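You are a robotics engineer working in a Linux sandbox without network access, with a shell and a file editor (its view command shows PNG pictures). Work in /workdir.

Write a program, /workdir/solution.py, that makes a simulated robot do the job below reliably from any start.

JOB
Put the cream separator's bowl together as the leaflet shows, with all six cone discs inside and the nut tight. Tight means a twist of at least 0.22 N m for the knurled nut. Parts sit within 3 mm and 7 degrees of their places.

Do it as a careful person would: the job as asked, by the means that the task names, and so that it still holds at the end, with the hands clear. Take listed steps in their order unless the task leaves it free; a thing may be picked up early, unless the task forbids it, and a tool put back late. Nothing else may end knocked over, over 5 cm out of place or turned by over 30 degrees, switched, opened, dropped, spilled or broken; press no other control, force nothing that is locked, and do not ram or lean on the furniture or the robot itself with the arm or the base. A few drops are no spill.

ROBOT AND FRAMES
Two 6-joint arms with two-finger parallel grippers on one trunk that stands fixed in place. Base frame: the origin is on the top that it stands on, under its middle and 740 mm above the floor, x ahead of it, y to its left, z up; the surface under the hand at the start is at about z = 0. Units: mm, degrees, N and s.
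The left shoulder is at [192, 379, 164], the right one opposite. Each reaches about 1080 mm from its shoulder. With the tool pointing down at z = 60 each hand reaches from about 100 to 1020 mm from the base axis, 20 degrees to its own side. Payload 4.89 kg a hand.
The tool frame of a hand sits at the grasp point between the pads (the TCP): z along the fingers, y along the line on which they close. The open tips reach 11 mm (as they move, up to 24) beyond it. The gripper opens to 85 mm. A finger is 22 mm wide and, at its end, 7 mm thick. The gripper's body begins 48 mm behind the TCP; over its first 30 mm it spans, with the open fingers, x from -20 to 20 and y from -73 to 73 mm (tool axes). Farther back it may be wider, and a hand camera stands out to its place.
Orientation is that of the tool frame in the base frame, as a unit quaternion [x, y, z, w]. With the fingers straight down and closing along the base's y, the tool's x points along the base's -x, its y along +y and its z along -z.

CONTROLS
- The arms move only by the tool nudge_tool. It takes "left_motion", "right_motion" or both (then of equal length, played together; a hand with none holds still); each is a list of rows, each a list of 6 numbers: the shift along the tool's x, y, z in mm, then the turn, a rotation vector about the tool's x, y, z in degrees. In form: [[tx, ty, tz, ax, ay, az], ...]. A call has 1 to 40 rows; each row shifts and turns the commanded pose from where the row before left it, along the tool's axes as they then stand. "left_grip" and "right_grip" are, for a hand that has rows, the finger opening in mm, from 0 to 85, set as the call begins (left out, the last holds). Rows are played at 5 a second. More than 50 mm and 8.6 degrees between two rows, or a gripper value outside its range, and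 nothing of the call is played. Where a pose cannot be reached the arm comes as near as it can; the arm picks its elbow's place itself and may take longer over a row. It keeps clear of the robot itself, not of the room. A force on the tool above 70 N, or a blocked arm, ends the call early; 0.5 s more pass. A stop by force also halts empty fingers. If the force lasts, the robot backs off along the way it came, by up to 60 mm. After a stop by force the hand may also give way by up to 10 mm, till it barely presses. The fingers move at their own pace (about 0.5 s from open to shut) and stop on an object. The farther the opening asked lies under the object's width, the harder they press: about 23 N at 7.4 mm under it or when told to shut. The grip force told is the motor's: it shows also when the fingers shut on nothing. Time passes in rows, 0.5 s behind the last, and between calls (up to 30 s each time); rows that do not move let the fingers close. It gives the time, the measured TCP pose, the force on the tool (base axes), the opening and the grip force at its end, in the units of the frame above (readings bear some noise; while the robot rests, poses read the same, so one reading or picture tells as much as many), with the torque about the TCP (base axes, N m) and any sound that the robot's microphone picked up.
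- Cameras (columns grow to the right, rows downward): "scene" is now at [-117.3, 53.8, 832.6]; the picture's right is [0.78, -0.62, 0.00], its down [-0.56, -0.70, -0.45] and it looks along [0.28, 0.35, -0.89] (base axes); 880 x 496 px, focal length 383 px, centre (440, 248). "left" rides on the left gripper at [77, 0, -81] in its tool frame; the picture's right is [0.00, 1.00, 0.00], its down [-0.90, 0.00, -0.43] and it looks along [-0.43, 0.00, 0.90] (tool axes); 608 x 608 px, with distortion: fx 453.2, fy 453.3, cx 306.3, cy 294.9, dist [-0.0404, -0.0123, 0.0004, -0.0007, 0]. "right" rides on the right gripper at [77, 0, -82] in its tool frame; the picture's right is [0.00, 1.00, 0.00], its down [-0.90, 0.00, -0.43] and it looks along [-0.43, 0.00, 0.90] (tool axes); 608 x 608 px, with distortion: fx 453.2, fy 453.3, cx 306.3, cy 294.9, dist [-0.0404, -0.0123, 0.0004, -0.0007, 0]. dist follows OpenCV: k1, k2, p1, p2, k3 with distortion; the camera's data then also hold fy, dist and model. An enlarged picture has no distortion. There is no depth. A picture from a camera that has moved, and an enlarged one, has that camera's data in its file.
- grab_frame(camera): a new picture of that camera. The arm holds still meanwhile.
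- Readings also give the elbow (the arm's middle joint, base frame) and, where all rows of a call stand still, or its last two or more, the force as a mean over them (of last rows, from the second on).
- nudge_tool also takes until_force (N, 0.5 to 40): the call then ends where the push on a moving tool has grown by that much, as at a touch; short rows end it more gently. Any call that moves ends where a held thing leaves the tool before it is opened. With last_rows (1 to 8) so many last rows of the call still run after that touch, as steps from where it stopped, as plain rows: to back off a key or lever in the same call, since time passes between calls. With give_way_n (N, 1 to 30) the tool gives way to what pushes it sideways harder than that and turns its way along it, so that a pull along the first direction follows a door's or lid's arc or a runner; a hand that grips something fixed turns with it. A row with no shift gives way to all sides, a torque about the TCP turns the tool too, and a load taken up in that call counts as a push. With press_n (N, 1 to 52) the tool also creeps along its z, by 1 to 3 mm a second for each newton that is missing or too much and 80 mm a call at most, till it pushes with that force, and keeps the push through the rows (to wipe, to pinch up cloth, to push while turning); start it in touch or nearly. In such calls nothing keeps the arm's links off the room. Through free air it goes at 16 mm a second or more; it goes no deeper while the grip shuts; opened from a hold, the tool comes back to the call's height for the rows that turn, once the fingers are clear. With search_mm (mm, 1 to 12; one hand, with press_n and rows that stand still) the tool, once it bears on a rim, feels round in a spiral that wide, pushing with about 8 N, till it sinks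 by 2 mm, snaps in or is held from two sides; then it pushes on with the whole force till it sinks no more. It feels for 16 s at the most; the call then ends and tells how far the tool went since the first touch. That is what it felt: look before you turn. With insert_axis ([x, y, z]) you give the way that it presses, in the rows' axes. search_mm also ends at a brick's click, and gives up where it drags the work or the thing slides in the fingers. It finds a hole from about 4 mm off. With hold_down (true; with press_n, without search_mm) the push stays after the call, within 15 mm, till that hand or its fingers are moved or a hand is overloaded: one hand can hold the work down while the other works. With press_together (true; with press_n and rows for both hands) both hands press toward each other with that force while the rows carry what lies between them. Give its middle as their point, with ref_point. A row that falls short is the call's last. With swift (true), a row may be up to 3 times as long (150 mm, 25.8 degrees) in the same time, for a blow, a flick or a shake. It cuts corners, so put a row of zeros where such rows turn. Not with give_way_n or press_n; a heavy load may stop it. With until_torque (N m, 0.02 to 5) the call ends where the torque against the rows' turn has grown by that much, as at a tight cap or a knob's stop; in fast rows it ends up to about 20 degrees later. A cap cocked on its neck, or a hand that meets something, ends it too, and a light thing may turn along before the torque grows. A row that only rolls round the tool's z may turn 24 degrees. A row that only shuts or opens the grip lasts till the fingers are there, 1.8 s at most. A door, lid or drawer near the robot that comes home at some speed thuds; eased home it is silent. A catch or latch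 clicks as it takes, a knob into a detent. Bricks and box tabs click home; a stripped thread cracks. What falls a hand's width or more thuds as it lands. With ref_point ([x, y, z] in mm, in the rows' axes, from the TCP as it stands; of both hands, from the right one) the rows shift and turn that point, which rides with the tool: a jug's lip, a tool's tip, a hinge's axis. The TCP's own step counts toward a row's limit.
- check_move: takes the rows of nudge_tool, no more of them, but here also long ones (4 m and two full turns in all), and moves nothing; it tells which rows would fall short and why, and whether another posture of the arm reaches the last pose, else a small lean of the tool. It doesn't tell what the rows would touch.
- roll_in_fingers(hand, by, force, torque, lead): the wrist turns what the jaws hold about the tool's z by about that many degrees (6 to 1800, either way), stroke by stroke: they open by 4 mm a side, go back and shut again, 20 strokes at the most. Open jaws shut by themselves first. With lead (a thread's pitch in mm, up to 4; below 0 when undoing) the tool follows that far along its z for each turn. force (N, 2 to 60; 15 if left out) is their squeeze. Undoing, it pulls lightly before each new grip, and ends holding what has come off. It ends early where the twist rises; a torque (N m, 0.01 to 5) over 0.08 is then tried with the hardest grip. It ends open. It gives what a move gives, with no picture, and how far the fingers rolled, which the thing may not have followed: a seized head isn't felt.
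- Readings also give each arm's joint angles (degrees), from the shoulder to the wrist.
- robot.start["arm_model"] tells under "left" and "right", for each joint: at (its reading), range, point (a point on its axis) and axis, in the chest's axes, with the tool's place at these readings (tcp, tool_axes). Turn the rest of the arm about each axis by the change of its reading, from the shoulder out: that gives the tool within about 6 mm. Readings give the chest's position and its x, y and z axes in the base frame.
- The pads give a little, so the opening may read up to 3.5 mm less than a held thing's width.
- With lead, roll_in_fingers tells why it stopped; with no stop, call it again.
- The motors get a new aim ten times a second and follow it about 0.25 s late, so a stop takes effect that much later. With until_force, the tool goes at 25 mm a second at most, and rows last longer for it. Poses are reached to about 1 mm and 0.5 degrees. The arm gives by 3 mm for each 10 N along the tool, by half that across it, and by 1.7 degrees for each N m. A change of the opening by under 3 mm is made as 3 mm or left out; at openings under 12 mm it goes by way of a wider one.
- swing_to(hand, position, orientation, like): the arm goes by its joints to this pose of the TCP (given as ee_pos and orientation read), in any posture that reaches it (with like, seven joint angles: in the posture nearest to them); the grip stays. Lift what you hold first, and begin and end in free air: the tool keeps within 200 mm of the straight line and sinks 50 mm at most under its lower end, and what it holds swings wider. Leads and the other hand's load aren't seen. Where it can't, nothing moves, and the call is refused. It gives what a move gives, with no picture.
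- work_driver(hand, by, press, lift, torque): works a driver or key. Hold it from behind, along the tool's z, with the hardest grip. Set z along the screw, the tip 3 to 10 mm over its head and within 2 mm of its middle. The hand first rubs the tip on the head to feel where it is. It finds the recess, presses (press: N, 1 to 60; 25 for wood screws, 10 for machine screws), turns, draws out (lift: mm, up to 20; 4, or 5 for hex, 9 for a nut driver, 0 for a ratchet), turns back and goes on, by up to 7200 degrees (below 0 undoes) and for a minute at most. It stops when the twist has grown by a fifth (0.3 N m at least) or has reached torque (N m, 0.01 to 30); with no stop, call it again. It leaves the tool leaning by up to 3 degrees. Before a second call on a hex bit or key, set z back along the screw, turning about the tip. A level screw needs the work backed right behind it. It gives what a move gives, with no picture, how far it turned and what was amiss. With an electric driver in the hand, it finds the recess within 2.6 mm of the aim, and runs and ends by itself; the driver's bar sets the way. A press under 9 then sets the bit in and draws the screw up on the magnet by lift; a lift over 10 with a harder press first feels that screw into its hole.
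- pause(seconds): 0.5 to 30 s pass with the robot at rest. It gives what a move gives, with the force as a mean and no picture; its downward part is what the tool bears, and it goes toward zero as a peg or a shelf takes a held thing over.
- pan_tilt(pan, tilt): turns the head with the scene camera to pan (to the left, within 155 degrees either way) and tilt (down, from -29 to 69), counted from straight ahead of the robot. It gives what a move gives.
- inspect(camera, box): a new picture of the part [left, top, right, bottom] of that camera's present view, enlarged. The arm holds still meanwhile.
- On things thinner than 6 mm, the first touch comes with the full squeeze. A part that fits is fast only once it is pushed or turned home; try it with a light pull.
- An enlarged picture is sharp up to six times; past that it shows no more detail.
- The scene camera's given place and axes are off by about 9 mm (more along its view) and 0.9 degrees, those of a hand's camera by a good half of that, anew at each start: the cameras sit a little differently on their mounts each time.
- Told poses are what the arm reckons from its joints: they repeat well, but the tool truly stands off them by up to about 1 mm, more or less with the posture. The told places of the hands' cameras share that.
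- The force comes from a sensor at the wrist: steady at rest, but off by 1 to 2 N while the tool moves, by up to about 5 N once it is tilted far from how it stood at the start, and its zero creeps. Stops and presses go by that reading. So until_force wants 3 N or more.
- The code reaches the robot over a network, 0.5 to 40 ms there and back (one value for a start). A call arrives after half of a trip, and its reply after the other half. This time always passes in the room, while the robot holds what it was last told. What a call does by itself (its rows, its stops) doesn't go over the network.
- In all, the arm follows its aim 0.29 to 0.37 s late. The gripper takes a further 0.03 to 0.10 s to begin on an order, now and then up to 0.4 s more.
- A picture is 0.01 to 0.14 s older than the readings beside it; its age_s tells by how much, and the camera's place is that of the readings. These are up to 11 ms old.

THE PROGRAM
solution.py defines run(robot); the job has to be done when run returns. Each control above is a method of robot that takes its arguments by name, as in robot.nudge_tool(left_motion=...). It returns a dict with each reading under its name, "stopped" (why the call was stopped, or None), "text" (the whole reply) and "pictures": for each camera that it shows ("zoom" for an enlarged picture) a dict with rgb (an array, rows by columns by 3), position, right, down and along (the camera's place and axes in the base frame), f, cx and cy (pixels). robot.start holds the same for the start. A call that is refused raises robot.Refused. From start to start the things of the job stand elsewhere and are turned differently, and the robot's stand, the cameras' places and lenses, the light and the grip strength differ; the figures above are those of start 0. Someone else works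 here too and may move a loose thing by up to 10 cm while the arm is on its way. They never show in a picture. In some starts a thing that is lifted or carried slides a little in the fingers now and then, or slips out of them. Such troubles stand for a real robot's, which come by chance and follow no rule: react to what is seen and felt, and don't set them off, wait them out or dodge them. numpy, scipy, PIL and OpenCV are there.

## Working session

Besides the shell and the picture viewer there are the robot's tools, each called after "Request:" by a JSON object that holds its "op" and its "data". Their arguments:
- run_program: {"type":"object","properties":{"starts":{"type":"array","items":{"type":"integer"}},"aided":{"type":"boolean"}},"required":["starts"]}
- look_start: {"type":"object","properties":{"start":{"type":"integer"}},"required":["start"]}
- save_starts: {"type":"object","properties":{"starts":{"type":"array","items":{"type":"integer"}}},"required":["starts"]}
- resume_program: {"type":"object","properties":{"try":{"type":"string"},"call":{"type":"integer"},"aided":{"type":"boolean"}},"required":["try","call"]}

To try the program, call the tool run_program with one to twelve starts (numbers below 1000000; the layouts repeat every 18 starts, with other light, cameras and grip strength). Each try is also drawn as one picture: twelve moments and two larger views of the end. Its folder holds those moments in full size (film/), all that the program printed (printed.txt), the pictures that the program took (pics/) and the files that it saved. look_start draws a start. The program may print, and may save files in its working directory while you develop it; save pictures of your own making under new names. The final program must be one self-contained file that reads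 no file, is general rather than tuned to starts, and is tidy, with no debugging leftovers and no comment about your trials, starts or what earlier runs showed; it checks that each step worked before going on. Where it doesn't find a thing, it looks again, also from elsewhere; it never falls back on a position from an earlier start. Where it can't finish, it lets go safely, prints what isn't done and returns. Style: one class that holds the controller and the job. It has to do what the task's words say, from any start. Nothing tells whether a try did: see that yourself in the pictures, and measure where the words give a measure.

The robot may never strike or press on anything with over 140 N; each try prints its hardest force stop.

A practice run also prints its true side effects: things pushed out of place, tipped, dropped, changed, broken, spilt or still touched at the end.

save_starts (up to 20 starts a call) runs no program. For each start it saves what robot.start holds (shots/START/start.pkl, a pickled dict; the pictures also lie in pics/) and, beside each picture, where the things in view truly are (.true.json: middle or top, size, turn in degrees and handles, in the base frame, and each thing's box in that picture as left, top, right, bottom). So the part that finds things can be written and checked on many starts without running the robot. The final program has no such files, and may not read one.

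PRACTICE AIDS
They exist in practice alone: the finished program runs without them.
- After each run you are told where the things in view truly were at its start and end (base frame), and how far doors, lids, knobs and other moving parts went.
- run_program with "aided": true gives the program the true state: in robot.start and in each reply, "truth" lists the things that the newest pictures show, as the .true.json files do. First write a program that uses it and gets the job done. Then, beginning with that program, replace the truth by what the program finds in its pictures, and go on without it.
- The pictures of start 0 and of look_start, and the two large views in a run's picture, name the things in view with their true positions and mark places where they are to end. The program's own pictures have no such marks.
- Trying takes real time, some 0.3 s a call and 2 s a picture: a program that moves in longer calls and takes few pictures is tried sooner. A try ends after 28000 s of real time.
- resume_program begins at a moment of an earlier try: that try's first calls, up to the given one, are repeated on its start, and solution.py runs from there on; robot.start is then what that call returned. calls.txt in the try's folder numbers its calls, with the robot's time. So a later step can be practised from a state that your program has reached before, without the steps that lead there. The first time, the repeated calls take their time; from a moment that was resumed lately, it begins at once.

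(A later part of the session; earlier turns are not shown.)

```bash
cd /workdir && sed -n 1,480p src/p4_job.py
```

```text
# ------------------------------------------------------------------------------------------------------- the job

HEAD_POSES = ((-20, 52), (60, 52), (20, 63))
ANY_SIDE, OTHER_SIDE = range(0, 360, 30), range(60, 301, 30)   # turns of the tool for a first and a further look
TILE = np.array([266, 150])   # the part of the head's view that is enlarged at a time
SURE = 0.62                   # the score from which a match counts as a part
LIKELY = 0.55                 # the same for a part that may lie any way up
CARRY = 126.0                 # the height of a held part's foot over the spindle's foot
STAND_OFF = 57.0              # how far past the spindle the hand goes, so that its camera sees both spindle and load
PALM_LIMIT = 58.0             # the lowest TCP at which the palm clears the spindle
BOSS_LIMIT = 51.0             # the lowest TCP at which the fingers that hold the ring clear the base's boss
THREAD_TOP = 102.3            # the height of the nut's foot where it meets the thread
PITCH = 2.0                   # of the spindle's thread
TIGHT = 0.26                  # N m, with room for the sensor's noise over the 0.22 that are asked
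MOST_TROUBLES = 12            # how often one step is tried
GIVE = 0.3                    # mm that the arm gives for each newton along the tool


class BowlAssembler:
    """The controller and the job. A step that goes wrong raises RuntimeError, and is then tried again."""

    def __init__(self, robot):
        self.robot = robot
        self.reading = robot.start
        self.aim = {hand: self.tool(hand) for hand in HANDS}
        self.grip = {hand: 85.0 for hand in HANDS}
        self.stations = {hand: stations_of(hand) for hand in HANDS}
        self.mounts = {}        # the calibrated pose of a hand's camera in its tool frame
        self.hand = 'right'     # the hand at work
        self.load = None        # what that hand holds, with its pose in the tool frame
        self.things = []        # what stands on the bench, the bowl included
        self.fixtures = []      # cylinders round the stands that parts have left
        self.sides, self.leaflet, self.head_views = [], None, []
        self.placed = 0         # how many parts have been put on the base
        self.done = 0           # how many of them have been checked in their seats
        self.lost_at = None     # where a thing was last seen that is now looked for
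        self.nut_foot = None    # the nut's height on the thread
        self.bowl_moves = 0
        self.troubles = 0       # how often the present step has gone wrong
        self.random = np.random.default_rng(0)

    # ----- readings and moves

    def call(self, control, **arguments):
        try:
            reply = getattr(self.robot, control)(**arguments)
        except self.robot.Refused as refusal:
            raise RuntimeError(f'{control} was refused: {refusal}') from refusal
        self.reading = {**self.reading, **reply}
        return reply

    def tool(self, hand):
        pose = frame(self.reading[f'{hand}_ee_pos'])
        pose[:3, :3] = Rotation.from_quat(self.reading[f'{hand}_orientation']).as_matrix()
        return pose

    def joints(self, hand):
        return np.delete(self.reading[f'{hand}_joint angles'], 2)

    def opening(self, hand):
        return self.reading[f'{hand}_gripper_width']

    def nudge(self, hand, poses, twist=8.0, **options):
        """Takes the tool through the poses, and gives the reason if it was stopped on the way."""
        rows = [row for leg in zip([self.aim[hand], *poses], poses) for row in rows_between(*leg, twist)]
        stopped = None
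        while rows and not stopped:
            motion = {f'{hand}_motion': rows[:40], f'{hand}_grip': self.grip[hand]}
            stopped, rows = self.call('nudge_tool', **motion, **options)['stopped'], rows[40:]
        self.aim[hand] = self.tool(hand) if stopped else poses[-1]
        if 'press_n' in options:
            pressed = self.tool(hand)[2, 3] - GIVE * self.reading[f'{hand}_force'][2]
            self.aim[hand] = raised(self.aim[hand], pressed - self.aim[hand][2, 3])
        self.check_hold()
        return stopped

    def check_hold(self):
        """Notices a lost load. One that was lost over the bowl is first looked for on the spindle."""
        if self.load and self.opening(self.hand) < self.load.part.width - 5:
            part, self.lost_at, self.load = self.load.part, self.tool(self.hand) @ self.load.pose, None
            if self.bowl and part is STEPS[self.done][0] and apart(self.lost_at, self.bowl.pose) < 45:
                self.count_placed(self.done + 1)
            raise RuntimeError(f'the {part.name} slipped out of the fingers')

    def move(self, hand, *poses):
        """Goes through free air by the poses and comes to rest at the last. What it misses by corrects the aim."""
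        goal = poses[-1]
        for _ in range(3):
            stopped = self.nudge(hand, [*poses, goal])
            if stopped:
                raise RuntimeError(f'the {hand} hand was {stopped}')
            miss = inverse(goal) @ self.tool(hand)
            if np.linalg.norm(miss[:3, 3]) < 1.5 and np.linalg.norm(turn_of(miss)) < 1.5:
                self.aim[hand] = goal @ frame(0.3 * miss[:3, 3], 0.3 * turn_of(miss))
                return
            self.aim[hand], poses = self.tool(hand), ()
            if np.linalg.norm(miss[:3, 3]) > 15:
                break
        raise RuntimeError(f'the {hand} hand fell short')

    def lower(self, hand, pose):
        """Goes gently to a pose or till the tool meets something, and gives how far above the pose it ended."""
        self.nudge(hand, [pose], until_force=5)
        return self.tool(hand)[2, 3] - pose[2, 3]

    def set_fingers(self, hand, opening):
        self.grip[hand] = float(opening)
        self.nudge(hand, [self.aim[hand]] * 2)

    # ----- the room as the arms meet it

    def carries(self, hand):
        return bool(self.load) and hand == self.hand

    def on_hand(self, hand):
        load = spheres_round(self.load.part, self.load.pose) if self.carries(hand) else ()
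        return hand_spheres(self.opening(hand), load)

    def spheres(self, *hands):
        """Centres and radii of the spheres round these arms as they stand."""
        arms = [arm_spheres(hand, self.joints(hand), self.on_hand(hand)) for hand in hands]
        return np.vstack([centres[0] for centres, _ in arms]), np.concatenate([radii for _, radii in arms])

    def cylinders(self):
        standing = [cylinder for thing in self.things for shape in (cylinders_round, stand_under)
                    for cylinder in shape(thing.part, thing.pose)]
        return np.array(standing + self.fixtures).reshape(-1, 4)

    def gaps(self, hand, joints, on_hand, target=None):
        """For each posture and sphere of an arm, the room that is left; the other arm is taken to make way.
        On their way the fingers keep above all parts. At a target the margins are small, the fingers may touch what
        stands there, and after trouble they may feel their way closer to what is around it."""
        centres, radii = arm_spheres(hand, joints, on_hand)
        cylinders = self.cylinders()
        parts = np.minimum(gap_to_cylinders(centres, cylinders), centres[..., 2]) - 20
        leaflet = gap_to_leaflet(centres, self.leaflet) - 32
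        if target is None:
            parts[:, FINGERS_FROM:] = np.minimum(parts[:, FINGERS_FROM:], centres[:, FINGERS_FROM:, 2] - 108)
        else:
            slack = 6 * np.clip(self.troubles - 1, 0, 3)
            others = cylinders[(np.linalg.norm(cylinders[:, :2] - target[:2, 3], axis=1) > 12)
                               & (cylinders[:, 3] > target[2, 3] + 5)]
            parts[:, FOREARM_FROM:] += 16
            parts[:, FINGERS_FROM:] = gap_to_cylinders(centres[:, FINGERS_FROM:], others) - 2 + slack
            leaflet[:, HAND_FROM:] += slack
            leaflet[:, FINGERS_FROM:] += 1.5 * slack
        column = gap_to_cylinders(centres, COLUMN[hand]) - 25
        column[:, :WRIST_FROM - 4] = 1e3
        body = np.minimum(gap_to_spheres(centres, MAST[:, :3], MAST[:, 3]),
                          gap_to_cylinders(centres, MAST_FOOT + COLUMN[OTHER[hand]])) - 6
        walls = [gap_to_wall(centres, side) for side in self.sides if side.wall]
        return np.min([parts, column, body, leaflet, gap_to_itself(centres, radii), *walls], axis=0) - radii

    def rate(self, hand, options, on_hand, target=None):
        """How good each list of tool poses is for a hand: roomy and near, or -inf where one isn't clear.
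        After repeated trouble the ratings are shuffled a little, so that other ways get their turn."""
        joints = np.array([[joints_for(hand, tool) for tool in tools] for tools in options])
        valid = within_limits(joints).all(axis=1)
        room = np.full(len(options), -1.0)
        if valid.any():
            room[valid] = self.gaps(hand, joints[valid].reshape(-1, 6), on_hand, target).reshape(valid.sum(), -1).min(1)
        way = np.linalg.norm((joints[:, 0] - self.joints(hand)) * JOINT_LEVER, axis=1)
        shuffle = np.random.default_rng(self.troubles).uniform(-20, 20, len(options)) * (self.troubles > 1)
        return np.where(room > 0, np.minimum(room, 25) - way / 60 + shuffle, -np.inf)

    def on_bench(self, points, margin):
        return np.all([points @ side.normal < side.offset - margin for side in self.sides], axis=0)

    def usable(self, hand, stations):
        """Those of the postures that are clear, with the hand well over the bench or high up."""
        stations = stations[within_limits(stations)]
        places = linkage(hand, stations).tool[:, :3, 3]
        stations = stations[self.on_bench(places, 195 - places[:, 2] / 2) | (places[:, 2] > 450)]
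        return stations[self.gaps(hand, stations, self.on_hand(hand)).min(axis=1) > 0]

    # ----- planning

    def plan(self, hand, goal, shun_other):
        """Postures that lead an arm to the goal, or None. Where an end is cramped, it only may not get more so.
        A load is kept low, so that it would not fall far."""
        on_hand, other = self.on_hand(hand), self.spheres(OTHER[hand])

        def room(joints):
            gaps = self.gaps(hand, joints, on_hand)
            centres, radii = arm_spheres(hand, joints, on_hand)
            return np.minimum(gaps, gap_to_spheres(centres, *other) - radii - 15) if shun_other else gaps

        def clear(first, second):
            return (room(postures_between(nodes[first], nodes[second])) >= least).all()

        nodes = np.array([self.joints(hand), goal])
        least = room(nodes).min(axis=0).clip(None, 0) - 2
        if clear(0, 1):
            return nodes
        stations, ends = self.stations[hand].copy(), linkage(hand, nodes).tool
        stations[:, 5] = np.interp(self.random.uniform(-0.5, 1.5, len(stations)), (0, 1), nodes[:, 5])
        stations[::4, 5] = self.random.uniform(-160, 160, len(stations[::4]))
        if self.carries(hand):
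            stations = np.vstack([stations, *(postures_near(hand, tool, self.random) for tool in ends)])
        lifted = [joints_for(hand, raised(tool, rise)) for tool in ends for rise in (20, 50, 90, 160)]
        stations = np.vstack([self.usable(hand, stations), *filter(within_limits, lifted)])
        nodes = np.vstack([nodes, stations[(room(stations) >= least).all(axis=1)]])
        high = (linkage(hand, nodes).tool[:, 2, 3] - ends[:, 2, 3].max() - 30).clip(0) * self.carries(hand)
        costs = cdist(nodes * JOINT_LEVER, nodes * JOINT_LEVER) ** 1.5 * (1 + (high + high[:, None]) / 20)
        checked = set()
        for _ in range(1200):
            before = dijkstra(costs, indices=1, return_predecessors=True)[1]
            path = [0]
            while path[-1] not in (1, -9999):
                path.append(before[path[-1]])
            if path[-1] != 1:
                return None
            for leg in sorted(set(zip(path, path[1:])) - checked):
                checked.add(leg)
                if not clear(*leg):
                    costs[leg] = costs[leg[::-1]] = 0
            if all(costs[leg] for leg in zip(path, path[1:])):
                corners = [0]
                while corners[-1] != 1:
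                    corners.append(next(node for node in path[::-1] if clear(corners[-1], node)))
                return nodes[corners]
        return None

    def follow(self, hand, corners, ending=()):
        """Takes an arm along planned postures; the poses of an ending stand in for the last of them."""
        poses = []
        for start, end in zip(corners, corners[1:]):
            if linkage(hand, postures_between(start, end)).reach.min() > 90:
                tools = linkage(hand, postures_between(start, end, 40.0)).tool
                poses += [*tools[1:], tools[-1]]
                continue
            if poses:
                self.move(hand, *poses)
            self.swing(hand, postures_between(start, end, 110.0)[1:])
            poses = [self.aim[hand]]
        self.move(hand, *poses[:-2], *(ending or poses[-1:]))

    def swing(self, hand, postures):
        """Goes joint by joint, which rows cannot do where the wrist passes over the arm's own column."""
        arm = linkage(hand, postures)
        for joints, tool in zip(postures[abs(arm.reach) > 40], arm.tool[abs(arm.reach) > 40]):
            reply = self.call('swing_to', hand=hand, position=tool[:3, 3].tolist(), like=np.insert(joints, 2, 0).tolist(),
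                              orientation=Rotation.from_matrix(tool[:3, :3]).as_quat().tolist())
            self.aim[hand] = self.tool(hand)
            self.check_hold()
            if reply['stopped']:
                raise RuntimeError(f'the {hand} arm was stopped: {reply["stopped"]}')

    def room_from(self, hand, joints, spheres):
        """For each posture of an arm, the gap to these spheres."""
        centres, radii = arm_spheres(hand, joints, self.on_hand(hand))
        return (gap_to_spheres(centres, *spheres) - radii).min(axis=1)

    def park(self, hand, spheres):
        """Takes an arm to wait clear of these spheres, off the work and on its own side; tells whether it got there.
        It stays where it is while the tall spindle, which its shoulder may sweep over, has not been found."""
        if self.bowl is None and not self.load:
            return False
        stations = self.usable(hand, self.stations[hand])
        places, rooms = linkage(hand, stations).tool[:, :3, 3], self.room_from(hand, stations, spheres)
        off_the_work = cdist(places, [thing.pose[:3, 3] for thing in self.things]).min(axis=1).clip(None, 550)
        way = np.linalg.norm((stations - self.joints(hand)) * JOINT_LEVER, axis=1)
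        from_home = np.maximum(SIDE[hand] * places[:, 1], -200) + places[:, 0].clip(0) / 2
        order = np.argsort(way / 20 + from_home - rooms.clip(None, 160) - off_the_work / 3)
        for index in order[rooms[order] > 25][:16:4]:
            path = self.plan(hand, stations[index], shun_other=True)
            if path is not None:
                self.follow(hand, path)
                return True
        return False

    def make_way(self, hand, postures):
        """Sees to it that the other arm is clear of these postures of the hand's arm, and tells whether it is."""
        centres, radii = arm_spheres(hand, postures, self.on_hand(hand))
        other, swept = OTHER[hand], (centres.reshape(-1, 3), np.tile(radii, len(postures)))
        return self.room_from(other, self.joints(other), swept)[0] > 25 or self.park(other, swept)

    def travel(self, hand, tool, onward=(), then=()):
        """Takes a hand to a pose round all that is in the way, and then straight through some more. The other arm
        also leaves room for the onward poses; if it is shut in, this one first steps back."""
        goals = np.array([joints_for(hand, pose) for pose in (tool, *onward)])
        if not np.isfinite(goals).all():
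            raise RuntimeError(f'the {hand} hand cannot reach there')
        for stepped_back in (False, True):
            path = self.plan(hand, goals[0], shun_other=False)
            if path is not None:
                swept = [postures_between(start, end, 50.0) for start, end in zip(path, path[1:])]
                if not self.make_way(hand, np.vstack([*swept, goals])):
                    path = self.plan(hand, goals[0], shun_other=True) if self.make_way(hand, goals) else None
            if path is not None:
                break
            if stepped_back or not self.park(hand, self.spheres(OTHER[hand])):
                raise RuntimeError(f'no clear way for the {hand} hand')
        self.follow(hand, path, [tool, tool, *then] if then else [tool])

    # ----- looking

    def look(self, hand):
        """A view from a hand's camera. It also corrects the places of the things that are known only roughly."""
        picture = self.call('inspect', camera=hand, box=[0, 0, 608, 608])['pictures']['zoom']
        tool = self.tool(hand)
        view = make_view(picture, tool @ self.mounts.get(hand, CAMERA_MOUNT), tool, self.opening(hand))
        rough = [thing for thing in self.things if thing.score < 1 and in_picture(view, thing.pose[:3, 3], 20)]
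        for found in detect(view, {thing.part.name: thing.part for thing in rough}.values())[::-1]:
            for thing in rough:
                if found.part is thing.part and found.score > SURE and apart(found.pose, thing.pose) < 45:
                    thing.pose, thing.score = found.pose, 1.0 if hand in self.mounts else found.score
        return view

    def look_at(self, hand, pose, turns=ANY_SIDE):
        """A hand's view from right above a place, with the tool turned by whichever of the turns suits best."""
        place, yaw = pose[:3, 3], yaw_of(self.aim[hand]) + 180
        options = [[pointing_down(place, yaw + turn, tilt) @ frame(-max(190 - place[2], 135) * UP)]
                   for tilt in (0, -20) for turn in turns]
        ratings = self.rate(hand, options, self.on_hand(hand)) - np.repeat((0, 15), len(turns))
        if not np.isfinite(ratings.max()):
            raise RuntimeError(f'the {hand} hand has no room to look')
        self.travel(hand, *options[ratings.argmax()])
        return self.look(hand)

    def turn_head(self, pan, tilt):
        if not np.allclose(self.reading['head pan, tilt'], (pan, tilt), atol=1):
            self.call('pan_tilt', pan=pan, tilt=tilt)

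    def survey(self):
        """Finds the bench's sides and the leaflet."""
        for pan, tilt in HEAD_POSES:
            self.turn_head(pan, tilt)
            self.head_views.append(make_view(self.call('grab_frame', camera='scene')['pictures']['scene']))
        centres, radii = self.spheres(*HANDS)
        robot = np.vstack([centres, MAST[:-1, :3]]), np.r_[radii, MAST[:-1, 3]]
        self.sides = find_sides(self.head_views, *robot)
        self.leaflet = find_leaflet(self.head_views, *robot)[0]

    def all_of(self, part):
        return [thing for thing in self.things if thing.part is part]

    def forget(self, thing):
        self.things = [other for other in self.things if other is not thing]
        self.fixtures += stand_under(thing.part, thing.pose)

    def lose(self, thing):
        self.forget(thing)
        self.lost_at = thing.pose
        raise RuntimeError(f'the {thing.part.name} is no longer where it was seen')

    @property
    def bowl(self):
        return next(iter(self.all_of(BOWLS[self.placed])), None)

    def count_placed(self, count):
        self.bowl.part, self.placed = BOWLS[count], count

    def expected(self, part):
        """How many of a part should stand on the bench."""
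        parts = [BOWLS[self.placed]] + [part for part, _ in STEPS[self.placed:]]
        return sum(other is part for other in parts) - bool(self.load and self.load.part is part)

    def missing(self):
        return [part for part in (BOWLS[self.placed], *PARTS[1:]) if len(self.all_of(part)) < self.expected(part)]

    def hidden(self, eye, points, hands):
        """Which points the leaflet, the robot's body or these arms hide from an eye."""
        rays = points[:, None] + (eye - points)[:, None] * np.linspace(0, 0.6, 30)[:, None]
        hidden = (gap_to_leaflet(rays, self.leaflet) < 0).any(axis=1)
        if hands:
            centres, radii = self.spheres(*hands)
            columns = [(x, y, top - 50, radius) for hand in HANDS for x, y, radius, top in COLUMN[hand]]
            body = np.vstack([MAST[:-4], columns, np.c_[centres, radii]])
            hidden |= behind_spheres(eye, points, body[:, :3], body[:, 3])
        return hidden

    def could_show(self, view, place):
        """Whether a picture could show a part at this place, rather than the robot or the leaflet's drawings."""
        return (gap_to_leaflet(place, self.leaflet) > 12 and gap_to_cylinders(place[None], BODY)[0] > -15
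                and not self.hidden(view.pose[:3, 3], place[None], ())[0])

    def clash(self, first, second):
        """Whether two things are too close to be both real. A coloured part that fell may lie on another one."""
        part = STEPS[self.done][0]
        if self.troubles and part.colour != 'steel' and (first.part is part) != (second.part is part):
            return False
        return apart(first.pose, second.pose) < 0.75 * (first.part.radius + second.part.radius)

    def keep_best(self, view, found, least):
        """Adds what was found to the things known, keeping the best matches of each kind."""
        found = [thing for thing in found if thing.score > least and self.could_show(view, thing.pose[:3, 3])]
        candidates, self.things = sorted(self.things + found, key=lambda thing: -thing.score), []
        for thing in candidates:
            if len(self.all_of(thing.part)) < self.expected(thing.part) and not any(
                    self.clash(thing, other) for other in self.things):
                self.things.append(thing)

    def take_note(self, view):
        """Notes the parts that a picture shows. After trouble, a missing one may also lie any way up."""
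        self.keep_best(view, detect(view, list(filter(self.expected, (BOWLS[self.placed], *PARTS[1:])))), SURE)
        for part in self.missing() if self.troubles else ():
            alike = [thing.pose for thing in self.things if thing.part.colour == part.colour]
            places = [place for place in patches_of(view, part) if self.on_bench(place, -20)
                      and self.could_show(view, place) and all(apart(frame(place), pose) > 30 for pose in alike)]
            self.keep_best(view, [fit_any_way(view, part, place) for place in places[:3]], LIKELY)

    def search(self):
        """Looks with the head, and then with the hands, until every part is accounted for."""
        cells = grid(np.arange(-150, 760, 25), np.arange(-520, 720, 25), [25])
        cells = cells[self.on_bench(cells, -150) & (gap_to_leaflet(cells, self.leaflet) > 0)]
        cells = cells[gap_to_cylinders(cells, BODY) > 0]
        unseen = {'head': np.ones(len(cells)), 'hand': np.ones(len(cells))}
        looks = {'head': 0, 'hand': 0}
        while self.missing():
            if looks['hand'] > 8:
                raise RuntimeError(f'the {self.missing()[0].name} is nowhere to be seen')
            places = [thing.pose[:3, 3] for thing in self.things] or [(250, 0, 0)]
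            middle = np.mean(places, axis=0) if self.lost_at is None else self.lost_at[:3, 3] * [1, 1, 0]
            likely = np.exp(-np.linalg.norm(cells - middle, axis=1) / (220 if self.lost_at is None else 60))
            likely *= gap_to_cylinders(cells - 25 * UP, [c for t in self.things for c in cylinders_round(t.part, t.pose)]) > 8
            gain, head, box, shown = self.best_tile(cells, likely * unseen['head'])
            if gain > 0.12 * likely @ unseen['hand'] and looks['head'] < 9 + 3 * looks['hand']:
                self.turn_head(*head)
                view, eye = make_view(self.call('inspect', camera='scene', box=box)['pictures']['zoom']), 'head'
            else:
                (view, shown), eye = self.look_from_elsewhere(cells, likely * unseen['hand']), 'hand'
            looks[eye] += 1
            unseen['head'][shown] *= 0.01
            unseen['hand'][shown] *= 0.03
            self.take_note(view)
        self.lost_at = None

    def best_tile(self, cells, weights):
        """The part of the head's view that shows the most weight: gain, head pose, box and the cells shown."""
        tiles = []
        for head, view in zip(HEAD_POSES, self.head_views):
            clear = ~self.hidden(view.pose[:3, 3], cells, HANDS)
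            corners = grid(*(np.linspace(0, room, 1 + int(room / 20)).round() for room in view.size - TILE))
            within = project(view, cells) - corners[:, None]
            shown = np.all((within > 26) & (within < TILE - 26), axis=2) & clear
            best = (shown @ weights).argmax()
            box = np.r_[corners[best], corners[best] + TILE].astype(int).tolist()
            tiles.append((shown[best] @ weights, head, box, shown[best]))
        return max(tiles, key=lambda tile: tile[0])

    def look_from_elsewhere(self, cells, weights):
        """Takes a hand's camera to where it sees the most weight, and gives its view and the cells shown.
        While the tall spindle's place is unknown, the arm whose shoulder may sweep over it stays still."""
        hands = sorted(HANDS, key=lambda hand: weights @ (np.linalg.norm(cells - SHOULDER[hand], axis=1) < 300))
        options = []
        for hand in hands if self.bowl else hands[:1]:
            stations = self.usable(hand, self.stations[hand])
            stations[:, 5] = self.random.uniform(-160, 160, len(stations))
            stations = stations[self.gaps(hand, stations, self.on_hand(hand)).min(axis=1) > 0]
            if not self.bowl:
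                stations = stations[self.room_from(hand, stations, self.spheres(OTHER[hand])) > 40]
            for joints, tool in zip(stations, linkage(hand, stations).tool):
                camera = tool @ CAMERA_MOUNT
                x, y, depth = apply(inverse(camera), cells).T
                shown = (abs(x) < 0.5 * depth) & (y > -0.5 * depth) & (y < 0.25 * depth) & (depth < 520)
                shown[shown] = ~self.hidden(camera[:3, 3], cells[shown], [OTHER[hand]])
                way = np.linalg.norm((joints - self.joints(hand)) * JOINT_LEVER)
                options.append((shown @ weights / (1500 + way), hand, tool, shown))
        _, hand, tool, shown = max(options, key=lambda option: option[0])
        self.travel(hand, tool)
        return self.look(hand), shown

    def locate(self, hand, view, thing):
        """Corrects a thing's pose from a hand's view of it, and forgets it if it isn't there. It is taken to stand
        level unless a calibrated camera clearly shows otherwise."""
        part, others = thing.part, [other for other in self.things if other is not thing]
        guesses = [found.pose for found in detect(view, [part])[:12] if apart(found.pose, thing.pose) < 130
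                   and all(apart(found.pose, other.pose) > 40 for other in others)]
        fits = [fit(view, part, guess, (3, 3, 6, 10, 10), pivot=part.height / 2 * UP) for guess in guesses[:2] + [thing.pose]]
        free = max(fits, key=lambda result: result[1] + likeness(view, part, result[0]))[0]
        sink = min(free[2, 3] - np.array(part.rests), key=abs)
        level = fit(view, part, upright(slid_to(view, free, -sink)[:3, 3], yaw_of(free)), (1, 1, 0, 0, 0))[0]
        free_score, level_score = likeness(view, part, free), likeness(view, part, level)
        if max(free_score, level_score) < SURE:
            self.lose(thing)
        askew = (lean_of(free) > 4 or abs(sink) > 3) and free_score > level_score + 0.1 * (sink < 7)
        thing.pose, thing.score = free if askew and hand in self.mounts else level, 2.0

    def study(self, hand, thing):
```

```bash
cd /workdir && sed -n 481,950p src/p4_job.py
```

```text
        """Finds out from two sides how a part lies that may have fallen, and forgets it if it isn't there."""
        part, views, poses = thing.part, [], [thing.pose]

        def merit(pose):
            return np.mean([agreement(view, part, pose) for view in views]) + 0.05 * (lean_of(pose) < 5)

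        for turns in (ANY_SIDE, OTHER_SIDE):
            middle = middle_of(part, thing.pose)
            views.append(self.look_at(hand, frame(middle), turns))
            patches = [place for place in patches_of(views[-1], part) if np.linalg.norm(place - middle) < 55]
            poses += [thing.pose] + [fit_any_way(views[-1], part, place).pose for place in (middle, *patches[:1])]
            poses += [refine(view, with_all_edges(part), pose, range(5))[0] for view in views for pose in poses]
            thing.pose = max(poses, key=merit)
        if merit(thing.pose) < LIKELY - 0.1:
            self.lose(thing)
        thing.score = 2.0

    def best_tour(self, hand, things):
        """The one of these things that a hand can best look at from three sides, and its poses for that."""
        stances = ((-90, 170, 57), (-90, 260, 0), (0, 260, 57), (0, 170, 0), (90, 170, 57), (90, 260, 0))
        targets = [(thing, yaw) for thing in things for yaw in range(0, 360, 30)]
        options = [[pointing_down(thing.pose[:3, 3] + ahead * heading(yaw + turn) + height * UP, yaw + turn)
                    for turn, height, ahead in stances] for thing, yaw in targets]
        ratings = self.rate(hand, options, self.on_hand(hand))
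        if not np.isfinite(ratings.max()):
            raise RuntimeError(f'the {hand} hand has no room to calibrate its camera')
        return targets[ratings.argmax()][0], options[ratings.argmax()]

    def calibrate(self, hand):
        """Finds how a hand's camera really sits, from six views of one part."""
        standing = [thing for thing in self.things if heights_of(thing.part, thing.pose)[1] < thing.part.height + 1
                    and lean_of(thing.pose) < 1 and thing.part is not NUT]
        thing = self.best_tour(hand, standing)[0]
        self.locate(hand, self.look_at(hand, thing.pose), thing)
        tools = self.best_tour(hand, [thing])[1]
        views, poses = [], []
        for index, tool in enumerate(tools):
            self.travel(hand, tool, tools[index + 1:])
            views.append(self.look(hand))
            self.locate(hand, views[-1], thing)
            poses.append(thing.pose)
        mount = CAMERA_MOUNT
        for spread in ((8, 8, 18, 0, 0), (2, 2, 5, 0, 0)):
            sightings = []
            for index, view in enumerate(views):
                place = apply(view.tool @ mount @ inverse(view.pose), poses[index][:3, 3])
                view.pose = view.tool @ mount
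                poses[index] = fit(view, thing.part, upright(place, yaw_of(poses[index])), spread)[0]
                sightings.append(apply(inverse(view.pose), poses[index][:3, 3]))
            mount, place, error = solve_mount([view.tool for view in views], np.array(sightings))
        thing.pose = upright((*place[:2], 0), yaw_of(thing.pose))
        if error > 0.7:
            raise RuntimeError(f'the views of the {thing.part.name} do not agree')
        self.mounts[hand] = mount

    # ----- taking and setting down

    def best_grip(self, hand, thing):
        """A hand's best grip on a thing: its rating, and the tool's poses to look, over it, on it and lifted."""
        part, pose = thing.part, thing.pose
        low, top = heights_of(part, pose)
        any_tilt = has_fallen(pose) or part is RING and self.troubles > 1
        yaws, tilts = grid(np.arange(0, 360, 10), np.arange(-90, 91, 15) if any_tilt else part.tilts).T
        grasps = np.array([pose @ grip_on(part, yaw, tilt) for yaw, tilt in zip(yaws, tilts)])
        tips = np.array([lowest_tip(grasp, part.width + 7) for grasp in grasps])
        free_below = stand_under(part, pose) and not (part is RING and self.troubles)
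        rises = (low - (9 if free_below else 0.5) - tips).clip(0)
        grasps[:, 2, 3] += rises
        options = [[grasp @ frame(-max(100, (grasp[2, 3] - 150) / min(grasp[2, 2], -0.4)) * UP),
                    raised(grasp, top + 28 - tip), grasp, raised(grasp, CARRY - low)]
                   for grasp, tip in zip(grasps, tips + rises)]
        ratings = self.rate(hand, options, hand_spheres(part.width + 14), frame((*middle_of(part, pose)[:2], low)))
        ratings -= (tilts != part.tilts[0]) * (100 + abs(tilts - part.tilts[0]))
        ratings -= (part is CARRIER and not any_tilt) * abs(wrap(yaws - 30, 60))
        ratings -= 3 * (tips.max() - tips if part is RING else has_fallen(pose) * (rises + 50 * abs(grasps[:, 2, 1])))
        ratings[rises > 5] = -np.inf
        return ratings.max(), options[ratings.argmax()]

    def way_to_take(self, hand, thing):
        rating, way = self.best_grip(hand, thing)
        if not np.isfinite(rating):
            raise RuntimeError(f'the {hand} hand cannot get at the {thing.part.name}')
        return way

    def way_onto(self, part, grip, site, foot):
        """The tool's poses that put a part, held by a grip, onto the spindle: to look, above it, and lowered as far
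        as the palm clears the spindle and the fingers clear what lies under the part."""
        above = raised(site, CARRY) @ grip
        limits = [BOSS_LIMIT - above[2, 3]] if part is RING else [
            PALM_LIMIT + abs(tilt_of(above)) / 3 - above[2, 3], foot + 3 - lowest_tip(above, part.width)]
        lowered = raised(above, max(foot - CARRY, *limits))
        return [frame((STAND_OFF + tilt_of(above)) * unit(-above[:3, 0] * [1, 1, 0])) @ above, above, lowered]

    def access(self, hand, site, part):
        """The share of all sides from which a hand could put such a part on a bowl at this site."""
        if gap_to_cylinders(site[None, :3, 3], BODY)[0] < BASE.radius + 12:
            return 0.0
        options = [self.way_onto(part, grip_on(part, 0, part.tilts[0]), site @ upright((0, 0, 0), yaw), 0)
                   for yaw in range(0, 360, 20)]
        return np.isfinite(self.rate(hand, options, hand_spheres(part.width + 14), site)).mean()

    def serving_hands(self, part):
        return [hand for hand in HANDS if self.access(hand, self.bowl.pose, part) > (0.1 if part is RING else 0.3)]

    def hand_for(self, things, hands):
        """Of these hands and things, the pair that suits best, or None. Repeated trouble changes the hand."""
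        favour = 25 if self.troubles < 3 else -60
        pairs = [(self.best_grip(hand, thing)[0] + favour * (hand == self.hand) + 25 * (hand in self.mounts),
                  hand, thing) for hand in hands for thing in things]
        pairs = [pair for pair in pairs if np.isfinite(pair[0])]
        return max(pairs, key=lambda pair: pair[0])[1:] if pairs else None

    def take(self, hand, thing):
        """Picks a thing up."""
        part, self.hand = thing.part, hand
        self.grip[hand] = part.width + 14.0
        if hand not in self.mounts:
            self.calibrate(hand)
        if self.troubles and thing is not self.bowl and not stand_under(part, thing.pose):
            self.study(hand, thing)
        look, over, grasp, lifted = self.way_to_take(hand, thing)
        for _ in range(0 if has_fallen(thing.pose) else 3):
            self.travel(hand, look, [over, grasp, lifted])
            self.locate(hand, self.look(hand), thing)
            look, over, grasp, lifted = self.way_to_take(hand, thing)
            if apart(self.tool(hand), look) < 40:
                break
        self.travel(hand, look, [over, grasp, lifted], then=[over])
        short = self.lower(hand, grasp)
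        if short > 4.5:
            raise RuntimeError(f'the fingers met something {short:.0f} mm above their hold on the {part.name}')
        self.set_fingers(hand, 0)
        if abs(self.opening(hand) - part.width) > 4:
            raise RuntimeError(f'the fingers shut on {self.opening(hand):.0f} mm, not on the {part.name}')
        self.load = Record(part=part, pose=inverse(self.tool(hand)) @ thing.pose, troubles=0)
        self.forget(thing)
        self.move(hand, *[raised(self.aim[hand], rise) for rise in (5, 12, 22, 40)], lifted)

    def let_go(self, hand):
        """Opens the fingers just clear of the load and draws the hand up."""
        part, self.load = self.load.part, None
        self.set_fingers(hand, part.width + (6 if part is RING else 12))
        self.draw_up(hand)

    def draw_up(self, hand):
        rise = 190 - self.aim[hand][2, 3]
        if self.carries(hand):
            rise = max(rise, CARRY - heights_of(self.load.part, self.aim[hand] @ self.load.pose)[0])
        self.move(hand, raised(self.aim[hand], max(rise, 0)))

    def free_sites(self, part, near):
        """Places on the bare bench with room for a part and the fingers, the nearest first."""
        places = grid(np.arange(60, 460, 20), np.arange(-260, 460, 20), [0])
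        room = np.minimum(gap_to_cylinders(places, self.cylinders()), gap_to_leaflet(places, self.leaflet) - 30)
        if self.lost_at is not None:
            room[np.linalg.norm(places - self.lost_at[:3, 3] * [1, 1, 0], axis=1) < 150] = 0
        places = places[self.on_bench(places, 110) & (room > part.radius + 20)]
        return [upright(place) for place in places[np.argsort(np.linalg.norm(places - near[:3, 3], axis=1))]]

    def way_down(self, hand, site):
        """The tool's poses that stand the load on a site, or None. A part that is held from its side may be set
        down leaning, and then drops onto its foot."""
        part, grip = self.load.part, inverse(self.load.pose)
        tilt, options = tilt_of(grip), []
        leans, yaws = grid(np.arange(0, np.clip(abs(tilt) - 27, 1, 46), 15), np.arange(0, 360, 20)).T
        for lean, yaw in zip(leans, yaws):
            stance = site @ upright((0, 0, 0), yaw) @ frame(turn=-np.sign(tilt) * lean * grip[:3, 1])
            tool = raised(stance @ grip, -min(heights_of(part, stance)[0], lowest_tip(stance @ grip, part.width)))
            options.append([raised(tool, CARRY), raised(tool, 50), tool])
        ratings = self.rate(hand, options, self.on_hand(hand), site) - leans
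        return options[ratings.argmax()] if np.isfinite(ratings.max()) else None

    def put_down(self, hand, sites):
        """Stands the load on the first of the sites that the hand can get to."""
        part = self.load.part
        for site in sites:
            way = self.way_down(hand, site)
            if way:
                self.travel(hand, way[0], way[1:])
                with suppress(RuntimeError):
                    self.measure_load(self.look(hand))
                way = self.way_down(hand, site)
            if way:
                self.travel(hand, way[0], way[1:])
                if self.lower(hand, raised(way[-1], -4)) > 12:
                    raise RuntimeError(f'the {part.name} met something on its way down')
                pose = self.tool(hand) @ self.load.pose
                self.things.append(Record(part=part, pose=upright((*pose[:2, 3], 0), yaw_of(pose)), score=2.0))
                self.let_go(hand)
                return
        raise RuntimeError(f'there is no room to put the {part.name} down')

    def set_aside(self):
        """Puts the load down where it can be worked with: the bowl where both hands get to its spindle, and a part
        where a hand that gets to the spindle can take it well."""
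        part, here = self.load.part, self.tool(self.hand)
        sites = self.free_sites(part, here)
        if part is BOWLS[self.placed]:
            def merit(site):
                for_ring = min(0.2, max(self.access(hand, site, RING) for hand in HANDS)) if part is BOWLS[0] else 0
                return min(0.7, *(self.access(hand, site, DISC) for hand in HANDS)) + 5 * for_ring - apart(site, here) / 800
            sites = sorted(sites[:160], key=merit, reverse=True)
        elif self.bowl:
            hands = self.serving_hands(part)
            sites = chain((site for site in sites[:150]
                           if any(self.best_grip(hand, Record(part=part, pose=site))[0] > 10 for hand in hands)), sites)
        self.put_down(self.hand, sites)

    def bring_bowl_within_reach(self, part):
        """Moves the bowl if no hand gets this part to its spindle."""
        choice = not self.serving_hands(part) and self.hand_for([self.bowl], HANDS)
        if choice and self.bowl_moves < 4:
            self.take(*choice)
            self.bowl_moves += 1
            self.set_aside()

    # ----- the spindle

    def way_to_seat(self, hand, foot):
        """The best way to put the load on the spindle, or None. A disc's hexagon goes on the carrier's, and the nut
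        has to be held straight, from where there is room to turn it."""
        part, grip, bowl = self.load.part, inverse(self.load.pose), self.bowl.pose
        yaws = range(0, 360, 60 if part is DISC else 15)
        foot = (THREAD_TOP if part is NUT else foot) - 2
        options = [self.way_onto(part, grip, bowl @ upright((0, 0, 0), yaw), foot) for yaw in yaws]
        ratings = self.rate(hand, options, hand_spheres(part.width + 12), bowl)
        awry = lean_of(grip) < 173 if part is NUT else min(abs(tilt_of(grip) - np.array(part.tilts))) > 12
        if awry or not np.isfinite(ratings.max()):
            return None
        if part is NUT:
            first = self.stroke(hand)[0]
            ratings -= np.nan_to_num([abs(spin_of(hand, way[-1]) - first) / 4 for way in options])
        return options[ratings.argmax()]

    def measure_load(self, view):
        part, tool = self.load.part, view.tool
        for spread in ((3, 3, 3, 7, 7), (9, 9, 9, 22, 22)):
            pose, support = fit(view, part, tool @ self.load.pose, spread, pivot=inverse(self.load.pose)[:3, 3])
            if support > 0.55:
                self.load.pose = inverse(tool) @ pose
                return
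        raise RuntimeError(f'the {part.name} cannot be made out in the fingers')

    def measure_bowl(self, view):
        """Corrects the bowl's place, to the edges that guide a load on; forgets the bowl if it isn't there."""
        bowl = self.bowl
        others = [(self.load.part, view.tool @ self.load.pose)] if self.load else []
        shapes = BOWLS[self.done:self.placed + 1]
        poses = [fit(view, shape, bowl.pose, (25, 25, 0, 0, 0), others)[0] for shape in shapes]
        scores = [likeness(view, shape, pose, others) for shape, pose in zip(shapes, poses)]
        pose, support = poses[np.argmax(scores)], 1.0
        if self.load:
            pose, support = fit(view, guide_of(bowl.part, self.load.part), pose, (1, 1, 0, 0, 0), others)
        if support < 0.4 or max(scores) < 0.5:
            self.lose(bowl)
        bowl.pose, bowl.score = pose, 2.0

    def thread_on(self, hand, foot):
        """Lowers the load over the spindle, down to its seat or as far as the fingers can go with it."""
        part, way = self.load.part, self.way_to_seat(hand, foot)
        for _ in range(3):
            self.travel(hand, way[0], way[1:])
            view = self.look(hand)
            self.measure_load(view)
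            self.measure_bowl(view)
            way = self.way_to_seat(hand, foot)
            if way is None:
                raise RuntimeError(f'the {part.name} cannot be got onto the spindle as it is held')
            if apart(view.tool, way[0]) < 12:
                break
        self.travel(hand, way[1], way[2:])
        short = self.lower(hand, way[2])
        if short > 4.5:
            raise RuntimeError(f'the {part.name} stuck {short:.0f} mm above its place')

    def find_last_part(self, hand, part, foot):
        """The pose of the part last put on, and whether it lies at this height. Looks from more sides if it doesn't
        seem to; a part that isn't on the spindle at all counts as lost."""
        for turns in (ANY_SIDE, OTHER_SIDE, OTHER_SIDE):
            view = self.look_at(hand, raised(self.bowl.pose, foot), turns)
            self.measure_bowl(view)
            seat, others = raised(self.bowl.pose, foot), [(BOWLS[self.done], self.bowl.pose)]
            poses = [fit(view, part, raised(seat, rise), spread, others, pivot=part.height / 2 * UP)[0]
                     for rise, spread in ((0, (0, 0, 9, 0, 0)), (0, (2, 2, 6, 6, 6)), (14, (5, 5, 16, 14, 14)))]
            scores = np.array([likeness(view, part, pose, others) for pose in poses]) - (0, 0.04, 0.08)
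            pose = poses[np.argmax(scores)]
            offset = pose[:3, 3] - seat[:3, 3]
            if max(scores) > 0.55 and np.abs(offset).max() < 2.5 and lean_of(pose) < 5:
                return pose, True
        if max(scores) > 0.55 and (offset[2] > 0 or part is NUT):
            return pose, False
        self.count_placed(self.done)
        self.lost_at, self.nut_foot = self.bowl.pose, None
        raise RuntimeError(f'the {part.name} is not on the spindle')

    # ----- the nut

    def over_nut(self, hand, spin, height):
        """The tool's pose straight over the spindle, with the wrist at this spin and the fingertips at this height."""
        tool = pointing_down(self.bowl.pose[:3, 3] + (height + tip_reach(NUT.width)) * UP, 0)
        return tool @ frame(turn=(spin - spin_of(hand, tool)) * UP)

    def stroke(self, hand):
        """The wrist's spins from which and to which it has the most room to turn on the nut."""
        spins = np.arange(-150, 151, 10)
        options = [[self.over_nut(hand, spin, 94)] for spin in spins]
        clear = np.isfinite(self.rate(hand, options, hand_spheres(46), self.bowl.pose))
        ends = np.flatnonzero(np.diff(np.r_[0, clear, 0])).reshape(-1, 2)
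        if not len(ends) or np.ptp(ends, axis=1).max() < 7:
            raise RuntimeError(f'the {hand} hand has no room to turn the nut')
        first, beyond = ends[np.ptp(ends, axis=1).argmax()]
        return spins[first], spins[beyond - 1]

    def roll(self, hand, spin, lead=0.0, **options):
        """Rolls the tool about its own axis to this spin; gives the angle that it went and why it stopped."""
        start = spin_of(hand, self.aim[hand])
        angles = np.linspace(0, spin - start, 2 + int(abs(spin - start) / (15 if lead else 22)))
        poses = [self.aim[hand] @ frame(lead * angle / 360 * UP, angle * UP) for angle in angles[1:]]
        stopped = self.nudge(hand, poses, 23.0, **options)
        return spin_of(hand, self.tool(hand)) - start, stopped

    def twist(self, hand):
        return self.reading[f'{hand}_wrist_torque'][2]

    def regrip_nut(self, hand, spin, height):
        """Takes the nut anew, with the wrist at this spin and the fingertips at this height.
        Gives what the sensor read of twist while the fingers were open."""
        self.set_fingers(hand, NUT.width + 12)
        self.nudge(hand, [self.over_nut(hand, spin_of(hand, self.aim[hand]), height)])
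        self.roll(hand, spin)
        self.move(hand, self.over_nut(hand, spin, height))
        zero = self.twist(hand)
        self.set_fingers(hand, 0)
        if abs(self.opening(hand) - NUT.width) > 4:
            raise RuntimeError('the fingers missed the nut')
        return zero

    def start_nut(self, hand):
        """Turns the nut, which rests on the spindle, into the thread and tries it with a light pull."""
        swing = self.stroke(hand)[1] - spin_of(hand, self.aim[hand])
        axis = upright(self.bowl.pose[:3, 3])
        poses = [axis @ upright((0, 0, 0), -angle) @ inverse(axis) @ self.aim[hand]
                 for angle in np.linspace(0, swing, 2 + int(abs(swing) / 7.9))]
        if not self.make_way(hand, np.array([joints_for(hand, pose) for pose in poses[::3]])):
            raise RuntimeError('the other arm is in the way')
        self.nudge(hand, poses, press_n=5)
        turned = self.tool(hand)
        self.nudge(hand, [raised(turned, rise) for rise in (0.5, 1.0, 1.5, 2.0, 2.0, 2.0)])
        if self.reading[f'{hand}_force'][2] > -3.5 and self.tool(hand)[2, 3] > turned[2, 3] + 1.2:
            raise RuntimeError('the nut did not take the thread')
        self.nut_foot = THREAD_TOP - PITCH * swing / 360

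    def run_nut_down(self, hand, seat):
        first, last = self.stroke(hand)
        for _ in range(int(3200 / (last - first))):
            self.regrip_nut(hand, first, self.nut_foot + 4)
            angle, stopped = self.roll(hand, last, PITCH, until_torque=0.12)
            self.nut_foot = max(seat, self.nut_foot - PITCH * angle / 360)
            if stopped and self.nut_foot < seat + 2:
                self.nut_foot = seat
                return
        raise RuntimeError('the nut did not run down to the hood')

    def find_flats(self, hand, first):
        """The wrist's spin, soon after the first, at which the pads lie flat on the nut. Its width, felt at three
        spins, rises and falls like an octagon's."""
        spins, trials, widths = first + np.array([0, 15, 30]), first + np.arange(45), []
        for spin in spins:
            self.regrip_nut(hand, spin, self.nut_foot + 4)
            widths.append(self.opening(hand))
        expected = NUT.width * np.cos(np.radians(22.5 - abs(wrap(spins - trials[:, None], 45))))
        return trials[np.std(expected - widths, axis=1).argmin()]

    def tighten_nut(self, hand):
        """Twists the nut by its flats. The bowl would turn along too soon, so the hand also presses it to the bench,
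        with a share of the grip's force. A twist counts if the fingers, which creep down the nut, are still clear
        of the hood; two of them have to be tight."""
        first, tight = self.stroke(hand)[0], 0
        for share in (0.55, 0.62, 0.68, 0.5, 0.6, 0.7):
            zero = self.regrip_nut(hand, self.find_flats(hand, first), self.nut_foot + 7)
            press = min(share * self.reading[f'{hand}_grip_force'], 18)
            turns = [self.aim[hand] @ frame(turn=angle * UP) for angle in (0, 0, 0, 0, 4, 8, 10)]
            if self.nudge(hand, turns, press_n=press):
                raise RuntimeError('the fingers slid off the nut')
            clear = self.tool(hand)[2, 3] - tip_reach(NUT.width) > self.nut_foot + 0.8
            tight += clear and self.twist(hand) - zero > TIGHT
            if tight == 2:
                self.set_fingers(hand, NUT.width + 12)
                self.draw_up(hand)
                return
        raise RuntimeError('the nut did not come tight')

    # ----- the job

    def fetch(self, part, foot):
        """Sees to it that the working hand holds such a part, and so that it can put it on the spindle."""
        for _ in range(3):
            if self.load and self.load.part is BOWLS[self.placed]:
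                self.set_aside()
            self.search()
            if not self.load:
                self.bring_bowl_within_reach(part)
                things = self.all_of(part)
                choice = self.hand_for(things, self.serving_hands(part)) or self.hand_for(things, HANDS)
                if choice is None:
                    for thing in things:
                        self.forget(thing)
                    raise RuntimeError(f'neither hand can get at the {part.name}')
                self.take(*choice)
            if self.way_to_seat(self.hand, foot):
                return
            self.set_aside()
        raise RuntimeError(f'neither hand can get the {part.name} onto the spindle')

    def do_step(self, part, foot):
        if self.placed == self.done:
            self.fetch(part, foot)
            self.thread_on(self.hand, foot)
            if part is NUT:
                self.start_nut(self.hand)
            self.count_placed(self.done + 1)
            self.let_go(self.hand)
        self.search()
        if self.nut_foot is not None:
            pose, as_reckoned = self.find_last_part(self.hand, NUT, self.nut_foot)
            self.nut_foot = self.nut_foot if as_reckoned else pose[2, 3]
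            self.run_nut_down(self.hand, foot)
            self.tighten_nut(self.hand)
        pose, seated = self.find_last_part(self.hand, part, foot)
        if not seated:
            if self.nut_foot is None:
                self.count_placed(self.done)
                self.things.append(Record(part=part, pose=pose, score=2.0))
            raise RuntimeError(f'the {part.name} does not lie in its seat')
        self.done += 1

    def back_off(self):
        """After trouble, draws the working hand up with its load or with loose fingers. A load that gives trouble
        again, or with which the job is given up, is put down."""
        try:
            if not self.load and self.grip[self.hand] == 0:
                self.set_fingers(self.hand, min(self.opening(self.hand) + 12, 85))
            self.draw_up(self.hand)
            if self.load:
                self.load.troubles += 1
                if self.load.troubles > 1 or self.troubles == MOST_TROUBLES:
                    self.set_aside()
        except RuntimeError as trouble:
            print(f'While backing off: {trouble}.')

    def run(self):
        self.survey()
        while self.done < len(STEPS) and self.troubles < MOST_TROUBLES:
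            try:
                self.do_step(*STEPS[self.done])
                self.troubles = 0
            except RuntimeError as trouble:
                print(f'Step {self.done + 1}: {trouble}.')
                self.troubles += 1
                self.back_off()
        if self.done == len(STEPS):
            print('The bowl is together and the nut is tight.')
        else:
            print('Not done:', ', '.join(part.name for part, _ in STEPS[self.done:]))


def run(robot):
    BowlAssembler(robot).run()
```

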